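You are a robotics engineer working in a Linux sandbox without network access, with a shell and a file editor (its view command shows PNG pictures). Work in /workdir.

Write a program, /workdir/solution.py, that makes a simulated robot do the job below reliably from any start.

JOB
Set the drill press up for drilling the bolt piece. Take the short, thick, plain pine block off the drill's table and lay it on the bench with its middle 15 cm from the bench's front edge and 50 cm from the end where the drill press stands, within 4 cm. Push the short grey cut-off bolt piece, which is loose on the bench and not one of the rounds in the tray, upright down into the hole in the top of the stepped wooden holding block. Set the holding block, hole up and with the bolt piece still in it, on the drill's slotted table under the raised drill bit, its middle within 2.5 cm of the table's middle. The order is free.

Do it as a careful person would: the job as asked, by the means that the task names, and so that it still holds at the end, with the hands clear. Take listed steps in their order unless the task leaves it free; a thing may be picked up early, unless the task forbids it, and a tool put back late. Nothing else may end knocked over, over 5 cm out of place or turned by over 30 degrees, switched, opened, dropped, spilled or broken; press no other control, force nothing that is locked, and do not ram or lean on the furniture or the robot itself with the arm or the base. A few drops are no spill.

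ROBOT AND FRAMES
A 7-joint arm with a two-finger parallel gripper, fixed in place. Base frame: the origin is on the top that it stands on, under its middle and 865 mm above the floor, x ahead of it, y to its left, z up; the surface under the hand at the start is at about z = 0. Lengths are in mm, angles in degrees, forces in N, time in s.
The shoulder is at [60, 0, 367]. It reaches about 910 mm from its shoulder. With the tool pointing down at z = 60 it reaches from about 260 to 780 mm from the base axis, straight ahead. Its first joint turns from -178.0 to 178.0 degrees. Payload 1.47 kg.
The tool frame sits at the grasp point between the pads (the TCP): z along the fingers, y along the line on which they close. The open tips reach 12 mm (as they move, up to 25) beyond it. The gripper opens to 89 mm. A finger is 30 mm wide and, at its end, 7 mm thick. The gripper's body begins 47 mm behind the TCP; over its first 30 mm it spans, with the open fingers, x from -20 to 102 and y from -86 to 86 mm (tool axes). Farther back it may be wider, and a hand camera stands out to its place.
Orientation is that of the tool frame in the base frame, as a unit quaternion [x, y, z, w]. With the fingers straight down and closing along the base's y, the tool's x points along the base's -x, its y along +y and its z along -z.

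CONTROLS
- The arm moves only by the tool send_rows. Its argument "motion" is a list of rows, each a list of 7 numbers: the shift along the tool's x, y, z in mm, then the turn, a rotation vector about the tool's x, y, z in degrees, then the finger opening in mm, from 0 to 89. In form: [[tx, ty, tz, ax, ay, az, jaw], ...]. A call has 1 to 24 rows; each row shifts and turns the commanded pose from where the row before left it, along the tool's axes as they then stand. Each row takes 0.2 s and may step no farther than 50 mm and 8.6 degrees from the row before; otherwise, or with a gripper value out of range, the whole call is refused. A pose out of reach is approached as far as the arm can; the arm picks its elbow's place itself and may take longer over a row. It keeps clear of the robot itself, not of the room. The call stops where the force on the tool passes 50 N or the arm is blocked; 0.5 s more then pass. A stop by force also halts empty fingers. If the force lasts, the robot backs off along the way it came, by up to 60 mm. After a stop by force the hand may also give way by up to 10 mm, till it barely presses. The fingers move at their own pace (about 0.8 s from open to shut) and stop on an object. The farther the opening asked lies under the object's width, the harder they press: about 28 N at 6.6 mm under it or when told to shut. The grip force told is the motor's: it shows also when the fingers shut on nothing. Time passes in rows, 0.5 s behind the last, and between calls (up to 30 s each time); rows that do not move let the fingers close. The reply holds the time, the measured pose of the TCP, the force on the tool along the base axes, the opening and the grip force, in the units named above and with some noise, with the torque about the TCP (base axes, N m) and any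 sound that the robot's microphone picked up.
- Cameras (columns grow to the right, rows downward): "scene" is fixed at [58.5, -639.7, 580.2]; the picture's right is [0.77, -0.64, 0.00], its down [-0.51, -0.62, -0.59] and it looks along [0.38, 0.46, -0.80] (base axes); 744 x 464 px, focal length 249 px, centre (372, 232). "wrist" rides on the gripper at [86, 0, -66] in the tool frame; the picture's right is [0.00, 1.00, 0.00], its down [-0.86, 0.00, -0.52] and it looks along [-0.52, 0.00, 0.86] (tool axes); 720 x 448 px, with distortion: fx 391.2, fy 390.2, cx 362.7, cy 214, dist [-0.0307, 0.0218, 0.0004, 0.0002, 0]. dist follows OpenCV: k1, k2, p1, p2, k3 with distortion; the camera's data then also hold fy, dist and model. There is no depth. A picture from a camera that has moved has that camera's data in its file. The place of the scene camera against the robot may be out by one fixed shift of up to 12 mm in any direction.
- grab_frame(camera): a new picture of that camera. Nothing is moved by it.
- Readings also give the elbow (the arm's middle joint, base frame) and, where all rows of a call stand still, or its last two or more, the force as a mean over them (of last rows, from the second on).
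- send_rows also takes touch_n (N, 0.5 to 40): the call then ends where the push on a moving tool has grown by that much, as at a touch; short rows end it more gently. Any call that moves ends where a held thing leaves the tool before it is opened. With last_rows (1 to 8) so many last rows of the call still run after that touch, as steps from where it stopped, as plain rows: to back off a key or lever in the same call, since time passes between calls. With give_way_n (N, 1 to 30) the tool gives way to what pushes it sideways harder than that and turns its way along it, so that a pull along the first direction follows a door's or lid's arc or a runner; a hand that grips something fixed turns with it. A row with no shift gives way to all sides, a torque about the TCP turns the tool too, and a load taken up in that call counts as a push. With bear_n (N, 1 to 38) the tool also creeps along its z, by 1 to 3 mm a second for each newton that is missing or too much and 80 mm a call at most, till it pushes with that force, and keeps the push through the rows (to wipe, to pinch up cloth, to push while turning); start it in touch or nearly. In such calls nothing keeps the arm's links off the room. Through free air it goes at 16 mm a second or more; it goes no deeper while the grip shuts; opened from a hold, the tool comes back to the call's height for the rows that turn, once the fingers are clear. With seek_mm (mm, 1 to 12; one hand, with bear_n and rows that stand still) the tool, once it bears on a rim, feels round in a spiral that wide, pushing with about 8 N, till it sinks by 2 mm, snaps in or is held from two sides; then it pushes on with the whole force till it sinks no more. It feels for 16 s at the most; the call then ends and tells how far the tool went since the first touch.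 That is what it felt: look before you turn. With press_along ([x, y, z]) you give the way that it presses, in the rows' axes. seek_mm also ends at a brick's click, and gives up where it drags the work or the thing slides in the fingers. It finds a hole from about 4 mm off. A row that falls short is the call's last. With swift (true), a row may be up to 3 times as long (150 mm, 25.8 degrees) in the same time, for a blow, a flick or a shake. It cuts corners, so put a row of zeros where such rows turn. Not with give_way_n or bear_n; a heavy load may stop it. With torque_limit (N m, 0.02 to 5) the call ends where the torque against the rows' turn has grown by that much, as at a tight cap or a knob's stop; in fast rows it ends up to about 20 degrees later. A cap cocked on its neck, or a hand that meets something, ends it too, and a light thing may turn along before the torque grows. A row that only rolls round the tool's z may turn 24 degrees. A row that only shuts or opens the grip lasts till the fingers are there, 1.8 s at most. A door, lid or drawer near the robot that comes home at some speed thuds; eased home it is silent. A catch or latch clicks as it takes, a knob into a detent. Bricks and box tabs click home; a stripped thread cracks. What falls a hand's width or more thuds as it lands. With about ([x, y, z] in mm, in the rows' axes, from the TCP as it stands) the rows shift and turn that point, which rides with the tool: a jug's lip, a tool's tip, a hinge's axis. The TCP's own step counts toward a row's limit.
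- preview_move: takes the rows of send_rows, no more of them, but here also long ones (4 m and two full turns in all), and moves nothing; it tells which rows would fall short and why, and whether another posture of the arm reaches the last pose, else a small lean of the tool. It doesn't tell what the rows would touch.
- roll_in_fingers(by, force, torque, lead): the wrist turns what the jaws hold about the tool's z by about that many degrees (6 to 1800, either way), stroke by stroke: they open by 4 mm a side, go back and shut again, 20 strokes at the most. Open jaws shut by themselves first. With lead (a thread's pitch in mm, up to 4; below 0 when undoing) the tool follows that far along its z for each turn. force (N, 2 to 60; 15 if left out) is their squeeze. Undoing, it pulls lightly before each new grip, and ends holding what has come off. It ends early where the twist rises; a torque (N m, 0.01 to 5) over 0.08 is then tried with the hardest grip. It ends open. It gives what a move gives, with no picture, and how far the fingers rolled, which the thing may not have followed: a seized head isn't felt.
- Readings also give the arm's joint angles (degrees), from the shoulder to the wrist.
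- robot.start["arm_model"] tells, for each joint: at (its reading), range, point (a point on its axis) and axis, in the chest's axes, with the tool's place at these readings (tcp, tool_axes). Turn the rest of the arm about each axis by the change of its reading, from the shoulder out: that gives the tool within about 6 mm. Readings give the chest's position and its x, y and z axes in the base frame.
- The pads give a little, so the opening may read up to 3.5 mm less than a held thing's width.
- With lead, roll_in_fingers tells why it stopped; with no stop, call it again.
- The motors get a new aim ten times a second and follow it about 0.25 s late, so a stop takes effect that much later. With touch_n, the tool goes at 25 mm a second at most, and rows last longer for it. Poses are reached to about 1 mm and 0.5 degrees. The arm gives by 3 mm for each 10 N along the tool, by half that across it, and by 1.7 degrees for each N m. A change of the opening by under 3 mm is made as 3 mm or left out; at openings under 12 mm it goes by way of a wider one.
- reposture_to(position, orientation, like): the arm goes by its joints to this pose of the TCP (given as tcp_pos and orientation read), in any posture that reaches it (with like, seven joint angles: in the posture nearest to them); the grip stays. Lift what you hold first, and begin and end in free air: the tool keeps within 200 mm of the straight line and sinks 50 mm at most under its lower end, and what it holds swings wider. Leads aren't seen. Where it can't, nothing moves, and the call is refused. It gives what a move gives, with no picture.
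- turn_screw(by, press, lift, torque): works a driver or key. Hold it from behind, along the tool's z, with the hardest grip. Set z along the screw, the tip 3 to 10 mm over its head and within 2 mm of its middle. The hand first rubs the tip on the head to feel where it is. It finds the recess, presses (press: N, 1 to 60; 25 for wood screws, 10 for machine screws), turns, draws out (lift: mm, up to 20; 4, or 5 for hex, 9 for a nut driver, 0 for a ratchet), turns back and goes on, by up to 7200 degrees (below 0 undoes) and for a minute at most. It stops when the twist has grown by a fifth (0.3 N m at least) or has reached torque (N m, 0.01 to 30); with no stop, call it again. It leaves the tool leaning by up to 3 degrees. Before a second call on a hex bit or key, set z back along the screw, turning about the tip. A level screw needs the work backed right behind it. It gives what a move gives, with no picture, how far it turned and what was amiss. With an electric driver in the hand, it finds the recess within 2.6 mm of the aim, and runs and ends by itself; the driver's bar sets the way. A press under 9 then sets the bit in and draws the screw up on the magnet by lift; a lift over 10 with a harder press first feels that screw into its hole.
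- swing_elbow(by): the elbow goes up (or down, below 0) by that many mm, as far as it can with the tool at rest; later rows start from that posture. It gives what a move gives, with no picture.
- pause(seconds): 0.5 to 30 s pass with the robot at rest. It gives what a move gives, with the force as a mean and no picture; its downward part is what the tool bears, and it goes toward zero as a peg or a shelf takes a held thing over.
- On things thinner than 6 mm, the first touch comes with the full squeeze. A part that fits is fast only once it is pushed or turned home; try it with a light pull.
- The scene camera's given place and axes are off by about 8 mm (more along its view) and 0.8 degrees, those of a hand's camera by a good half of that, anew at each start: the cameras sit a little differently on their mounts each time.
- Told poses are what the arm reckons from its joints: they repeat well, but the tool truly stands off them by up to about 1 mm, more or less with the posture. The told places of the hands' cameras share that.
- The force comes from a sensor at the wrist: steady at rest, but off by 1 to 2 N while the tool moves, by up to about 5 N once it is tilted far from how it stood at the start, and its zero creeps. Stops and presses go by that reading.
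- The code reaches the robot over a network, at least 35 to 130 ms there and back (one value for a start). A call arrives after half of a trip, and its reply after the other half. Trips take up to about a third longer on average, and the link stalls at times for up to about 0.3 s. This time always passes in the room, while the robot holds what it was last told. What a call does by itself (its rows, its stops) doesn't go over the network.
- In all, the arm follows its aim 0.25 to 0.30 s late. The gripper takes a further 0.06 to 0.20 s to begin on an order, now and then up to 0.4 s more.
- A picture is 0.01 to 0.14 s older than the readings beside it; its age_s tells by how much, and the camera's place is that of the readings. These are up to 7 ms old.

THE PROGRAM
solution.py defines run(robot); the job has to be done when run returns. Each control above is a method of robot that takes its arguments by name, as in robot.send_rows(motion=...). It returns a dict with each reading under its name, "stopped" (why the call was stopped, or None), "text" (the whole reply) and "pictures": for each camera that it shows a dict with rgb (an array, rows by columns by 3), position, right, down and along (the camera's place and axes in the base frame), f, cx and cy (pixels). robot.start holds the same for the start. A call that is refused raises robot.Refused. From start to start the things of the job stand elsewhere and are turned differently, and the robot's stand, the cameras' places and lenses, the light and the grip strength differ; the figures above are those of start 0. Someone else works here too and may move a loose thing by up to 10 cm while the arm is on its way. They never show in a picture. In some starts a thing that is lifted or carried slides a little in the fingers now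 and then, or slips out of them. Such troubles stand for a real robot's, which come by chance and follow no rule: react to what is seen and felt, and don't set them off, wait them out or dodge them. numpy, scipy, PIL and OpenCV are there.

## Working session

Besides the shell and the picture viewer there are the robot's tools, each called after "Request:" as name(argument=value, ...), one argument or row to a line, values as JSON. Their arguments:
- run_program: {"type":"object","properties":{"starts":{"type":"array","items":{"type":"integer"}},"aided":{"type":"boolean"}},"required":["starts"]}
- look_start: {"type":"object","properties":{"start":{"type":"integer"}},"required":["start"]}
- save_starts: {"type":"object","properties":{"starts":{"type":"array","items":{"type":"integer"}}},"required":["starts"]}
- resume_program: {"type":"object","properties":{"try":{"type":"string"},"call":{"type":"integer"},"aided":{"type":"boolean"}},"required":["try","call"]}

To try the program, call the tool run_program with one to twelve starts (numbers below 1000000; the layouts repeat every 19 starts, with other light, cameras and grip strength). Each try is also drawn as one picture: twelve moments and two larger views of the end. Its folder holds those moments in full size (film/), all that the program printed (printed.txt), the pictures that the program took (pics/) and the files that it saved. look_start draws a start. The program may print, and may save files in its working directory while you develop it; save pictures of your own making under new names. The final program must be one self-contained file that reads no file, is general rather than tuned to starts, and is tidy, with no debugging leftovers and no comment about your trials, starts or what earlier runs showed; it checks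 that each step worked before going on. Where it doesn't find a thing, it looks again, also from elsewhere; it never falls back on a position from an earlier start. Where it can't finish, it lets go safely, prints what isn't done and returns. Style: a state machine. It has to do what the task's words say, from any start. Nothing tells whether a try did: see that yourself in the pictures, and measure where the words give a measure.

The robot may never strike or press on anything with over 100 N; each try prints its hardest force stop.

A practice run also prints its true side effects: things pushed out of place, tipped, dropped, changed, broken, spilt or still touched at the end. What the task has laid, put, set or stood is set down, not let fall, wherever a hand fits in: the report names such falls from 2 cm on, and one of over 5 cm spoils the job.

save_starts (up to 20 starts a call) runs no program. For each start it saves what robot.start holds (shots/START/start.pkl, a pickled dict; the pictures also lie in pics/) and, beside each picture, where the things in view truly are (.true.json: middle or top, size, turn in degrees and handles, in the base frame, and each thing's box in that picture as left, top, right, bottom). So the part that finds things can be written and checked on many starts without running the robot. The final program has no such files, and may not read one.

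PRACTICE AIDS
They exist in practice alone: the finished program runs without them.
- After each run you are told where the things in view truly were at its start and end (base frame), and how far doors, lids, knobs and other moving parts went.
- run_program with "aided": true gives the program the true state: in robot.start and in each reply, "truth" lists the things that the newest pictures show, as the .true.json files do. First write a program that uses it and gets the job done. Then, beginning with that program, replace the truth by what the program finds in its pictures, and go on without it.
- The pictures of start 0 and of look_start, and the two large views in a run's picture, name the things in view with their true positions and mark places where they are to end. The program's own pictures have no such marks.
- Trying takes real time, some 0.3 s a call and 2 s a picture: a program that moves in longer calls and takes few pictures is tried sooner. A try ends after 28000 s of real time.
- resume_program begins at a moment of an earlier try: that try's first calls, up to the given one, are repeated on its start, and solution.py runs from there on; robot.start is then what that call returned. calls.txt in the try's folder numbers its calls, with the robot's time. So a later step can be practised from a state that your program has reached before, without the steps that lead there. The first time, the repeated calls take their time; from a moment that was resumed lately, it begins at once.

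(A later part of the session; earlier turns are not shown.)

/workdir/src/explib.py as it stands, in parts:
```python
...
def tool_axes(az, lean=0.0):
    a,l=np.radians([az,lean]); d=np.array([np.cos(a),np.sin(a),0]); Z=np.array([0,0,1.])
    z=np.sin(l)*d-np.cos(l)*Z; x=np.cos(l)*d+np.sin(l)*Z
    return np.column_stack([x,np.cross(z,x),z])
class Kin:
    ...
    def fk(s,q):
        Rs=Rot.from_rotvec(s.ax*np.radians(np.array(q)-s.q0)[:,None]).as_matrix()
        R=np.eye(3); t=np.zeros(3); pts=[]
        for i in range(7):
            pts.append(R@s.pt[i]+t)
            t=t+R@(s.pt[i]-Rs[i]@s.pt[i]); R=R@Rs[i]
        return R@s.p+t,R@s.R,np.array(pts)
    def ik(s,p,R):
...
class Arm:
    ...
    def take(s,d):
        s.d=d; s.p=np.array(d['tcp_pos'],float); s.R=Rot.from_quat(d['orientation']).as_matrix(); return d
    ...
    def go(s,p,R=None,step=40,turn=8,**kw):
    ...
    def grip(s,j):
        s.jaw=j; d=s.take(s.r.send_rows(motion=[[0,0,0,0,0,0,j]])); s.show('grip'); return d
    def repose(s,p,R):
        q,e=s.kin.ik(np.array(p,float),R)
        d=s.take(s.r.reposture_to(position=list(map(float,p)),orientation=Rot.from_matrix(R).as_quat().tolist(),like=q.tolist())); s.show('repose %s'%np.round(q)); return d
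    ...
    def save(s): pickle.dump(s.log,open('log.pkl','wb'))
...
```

View /workdir/v/l.png

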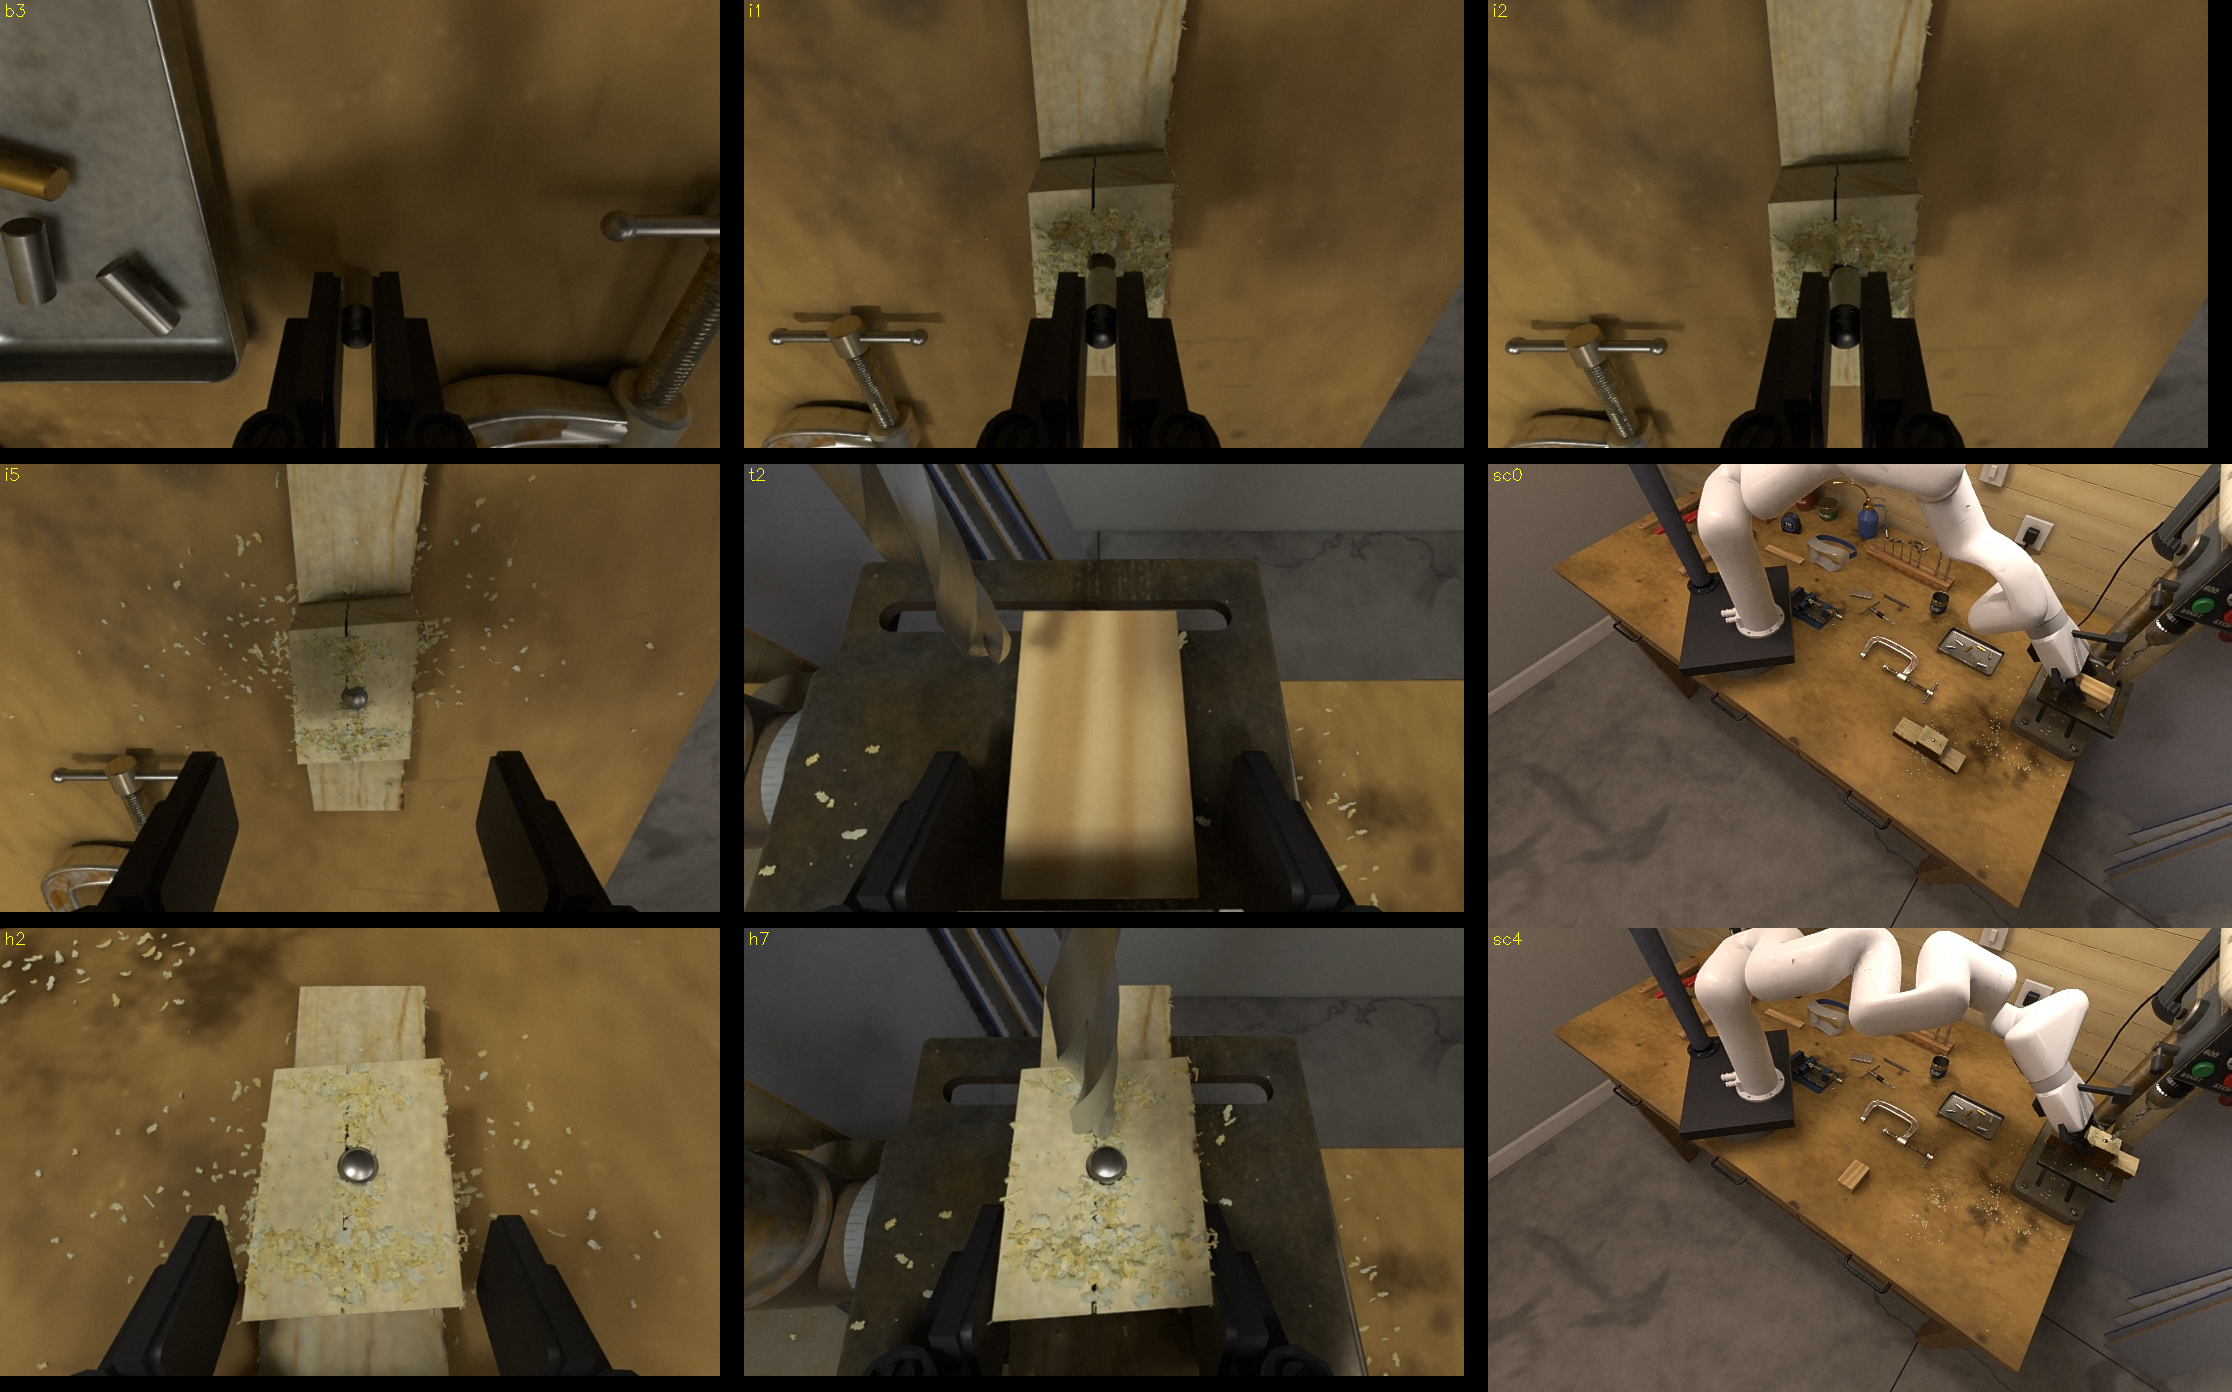

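```bash
cd /workdir
cat >> src/explib.py <<'E'
def ik5(s,p,R):
    az=np.degrees(np.arctan2(p[1]-s.pt[0][1],p[0]-s.pt[0][0]))
    xa=np.degrees(np.arctan2(R[0,1],-R[1,1]))
    seed=np.array([az,30 if p[2]<300 else -20,0,120,0,20,np.clip((az-xa+180)%360-180,-170,170)])
    def f(q):
        P,Q,_=s.fk(q)
        return np.r_[P-p,300*Rot.from_matrix(Q@R.T).as_rotvec(),0.01*q[2],0.03*q[4]]
    r=least_squares(f,seed,bounds=(s.lim[:,0],s.lim[:,1]))
    return r.x,np.linalg.norm(r.fun[:6])
Kin.ik=ik5
def travel(s,p,R):
    def split(qa,pa,Ra,pb,Rb,n):
        qb,e=s.kin.ik(pb,Rb); pm=(pa+pb)/2; Rm=Ra@Rot.from_rotvec(Rot.from_matrix(Ra.T@Rb).as_rotvec()/2).as_matrix()
        P,Q,_=s.kin.fk((qa+qb)/2)
        if n==0 or (P[2]>pm[2]-6 and np.linalg.norm(P-pm)<30 and np.linalg.norm(Q[2]-Rm[2])<0.1): return [(pb,Rb,qb)]
        a=split(qa,pa,Ra,pm,Rm,n-1)
        return a+split(a[-1][2],pm,Rm,pb,Rb,n-1)
    for pb,Rb,qb in split(np.array(s.d['joint angles']),s.p,s.R,np.array(p,float),R,2): s.repose(pb,Rb)
Arm.travel=travel
E
cat > src/exp3.py <<'E'
def run(robot):
    A=Arm(robot); T={t['name']:t for t in robot.start['truth']}
    def pic(tag,cam='wrist'):
        A.take(robot.pause(seconds=0.5))
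        d=A.pic(tag,cam); T.update({t['name']:t for t in d['truth']})
        print('PIC',tag,A.d['tcp_pos'],[(t['name'][:3],t['centre'],t['yaw'],t['tilt']) for t in d['truth'] if t['name'] in ('pine packer','cut-off bolt piece','split holding block')])
    t=T['pine packer']; yaw=t['yaw']; a=np.radians(yaw); u=np.array([np.cos(a),np.sin(a),0]); v=np.array([-u[1],u[0],0]); Z=np.array([0,0,1.])
    o=np.array(t['centre'])+80*u-430*v; o[2]=0
    B=lambda a,b,c:o+a*u+b*v+c*Z
    xy=lambda n:np.array(T[n].get('centre',T[n].get('top')))*[1,1,0]
    dr=lambda a:np.array([np.cos(np.radians(a)),np.sin(np.radians(a)),0])
    sh=np.array([60,0,0.]); rad=lambda p:np.degrees(np.arctan2(p[1],p[0]-60))
    try:
        for az in (0,-45):
            A.repose(sh+440*dr(az)+420*Z,tool_axes(az,50)); pic('w')
        for p,da,l in ((B(-380,100,290),70,10),(B(-330,300,270),0,35),(B(-380,480,290),-70,10)):
            A.repose(p,tool_axes(rad(p)+da,l)); pic('c')
        b=xy('cut-off bolt piece'); A.repose(b+130*Z,tool_axes(rad(b),25)); pic('b0')
        b=xy('cut-off bolt piece'); D=tool_axes(rad(b),0)
        A.travel(b+75*Z,D); pic('b1'); b=xy('cut-off bolt piece'); A.jaw=35
        A.go(b+62*Z,D); pic('b2'); b=xy('cut-off bolt piece'); A.go(b+62*Z,D); A.go(b+41*Z,D,touch_n=6); A.grip(0)
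        A.go(b+100*Z,D); pic('b4'); h=xy('holding block bore'); D=tool_axes(yaw,0)
        A.travel(h+110*Z-15*u,D); pic('i0'); h=xy('holding block bore')
        A.go(h+100*Z,D); pic('i1')
        if A.d['finger_gap']>5:
            A.go(h+76*Z,D,step=2,touch_n=3)
            if A.d['stopped']:
                A.take(robot.send_rows(motion=[[0,0,0,0,0,0,0]]*4,bear_n=8,seek_mm=4)); print(A.d['text'])
            A.grip(16); A.go(A.p+30*Z,D); A.grip(70); pic('i4')
        else:
            A.grip(70); b=xy('cut-off bolt piece'); A.repose(b+200*Z,tool_axes(rad(b),25)); pic('lost'); b=xy('cut-off bolt piece');A.repose(b+100*Z,tool_axes(rad(b),25)); pic('lost')
        L=tool_axes(yaw,52)
        A.travel(B(-250,430,240),tool_axes(yaw+10,58)); pic('t0'); p=xy('pine packer')
        A.travel(p-100*u+190*Z,L); pic('t1'); p=xy('pine packer')
        A.go(p-27*u+164*Z,L,touch_n=8); pic('t2'); A.grip(0)
        A.go(A.p+10*Z,L); A.go(B(-260,430,174),L); pic('t4')
        A.travel(B(-280,410,110),tool_axes(yaw+30,52))
        L2=tool_axes(yaw+90,52)
        A.travel(B(-500,150-27,100),L2); pic('t5')
        A.go(B(-500,150-27,45),L2); A.go(B(-500,150-27,27),L2,step=3,touch_n=4); A.grip(70); A.go(A.p+100*Z); pic('t6')
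        h=xy('split holding block')
        A.repose(h+150*Z,tool_axes(yaw,31)); pic('h0'); h=xy('split holding block')
        A.travel(h-28*u+90*Z,L); pic('h1'); h=xy('split holding block')
        A.go(h-28*u+90*Z,L); A.go(h-28*u+35*Z,L,touch_n=8); pic('h2'); A.grip(0)
        A.go(A.p+40*Z,L); pic('h4')
        A.travel(B(-300,450,35+141),L); pic('h5')
        A.go(B(-200,450,35+140),L,touch_n=8); pic('h6')
        A.go(B(-108,450,35+140),L,touch_n=8); pic('h7')
        A.go(A.p-15*Z,L,step=2,touch_n=4); A.grip(72)
        A.go(B(-200,450,200),L); pic('h9')
    finally: A.save()
E
cat src/explib.py src/exp3.py > solution.py
```

```text
(no output)
```

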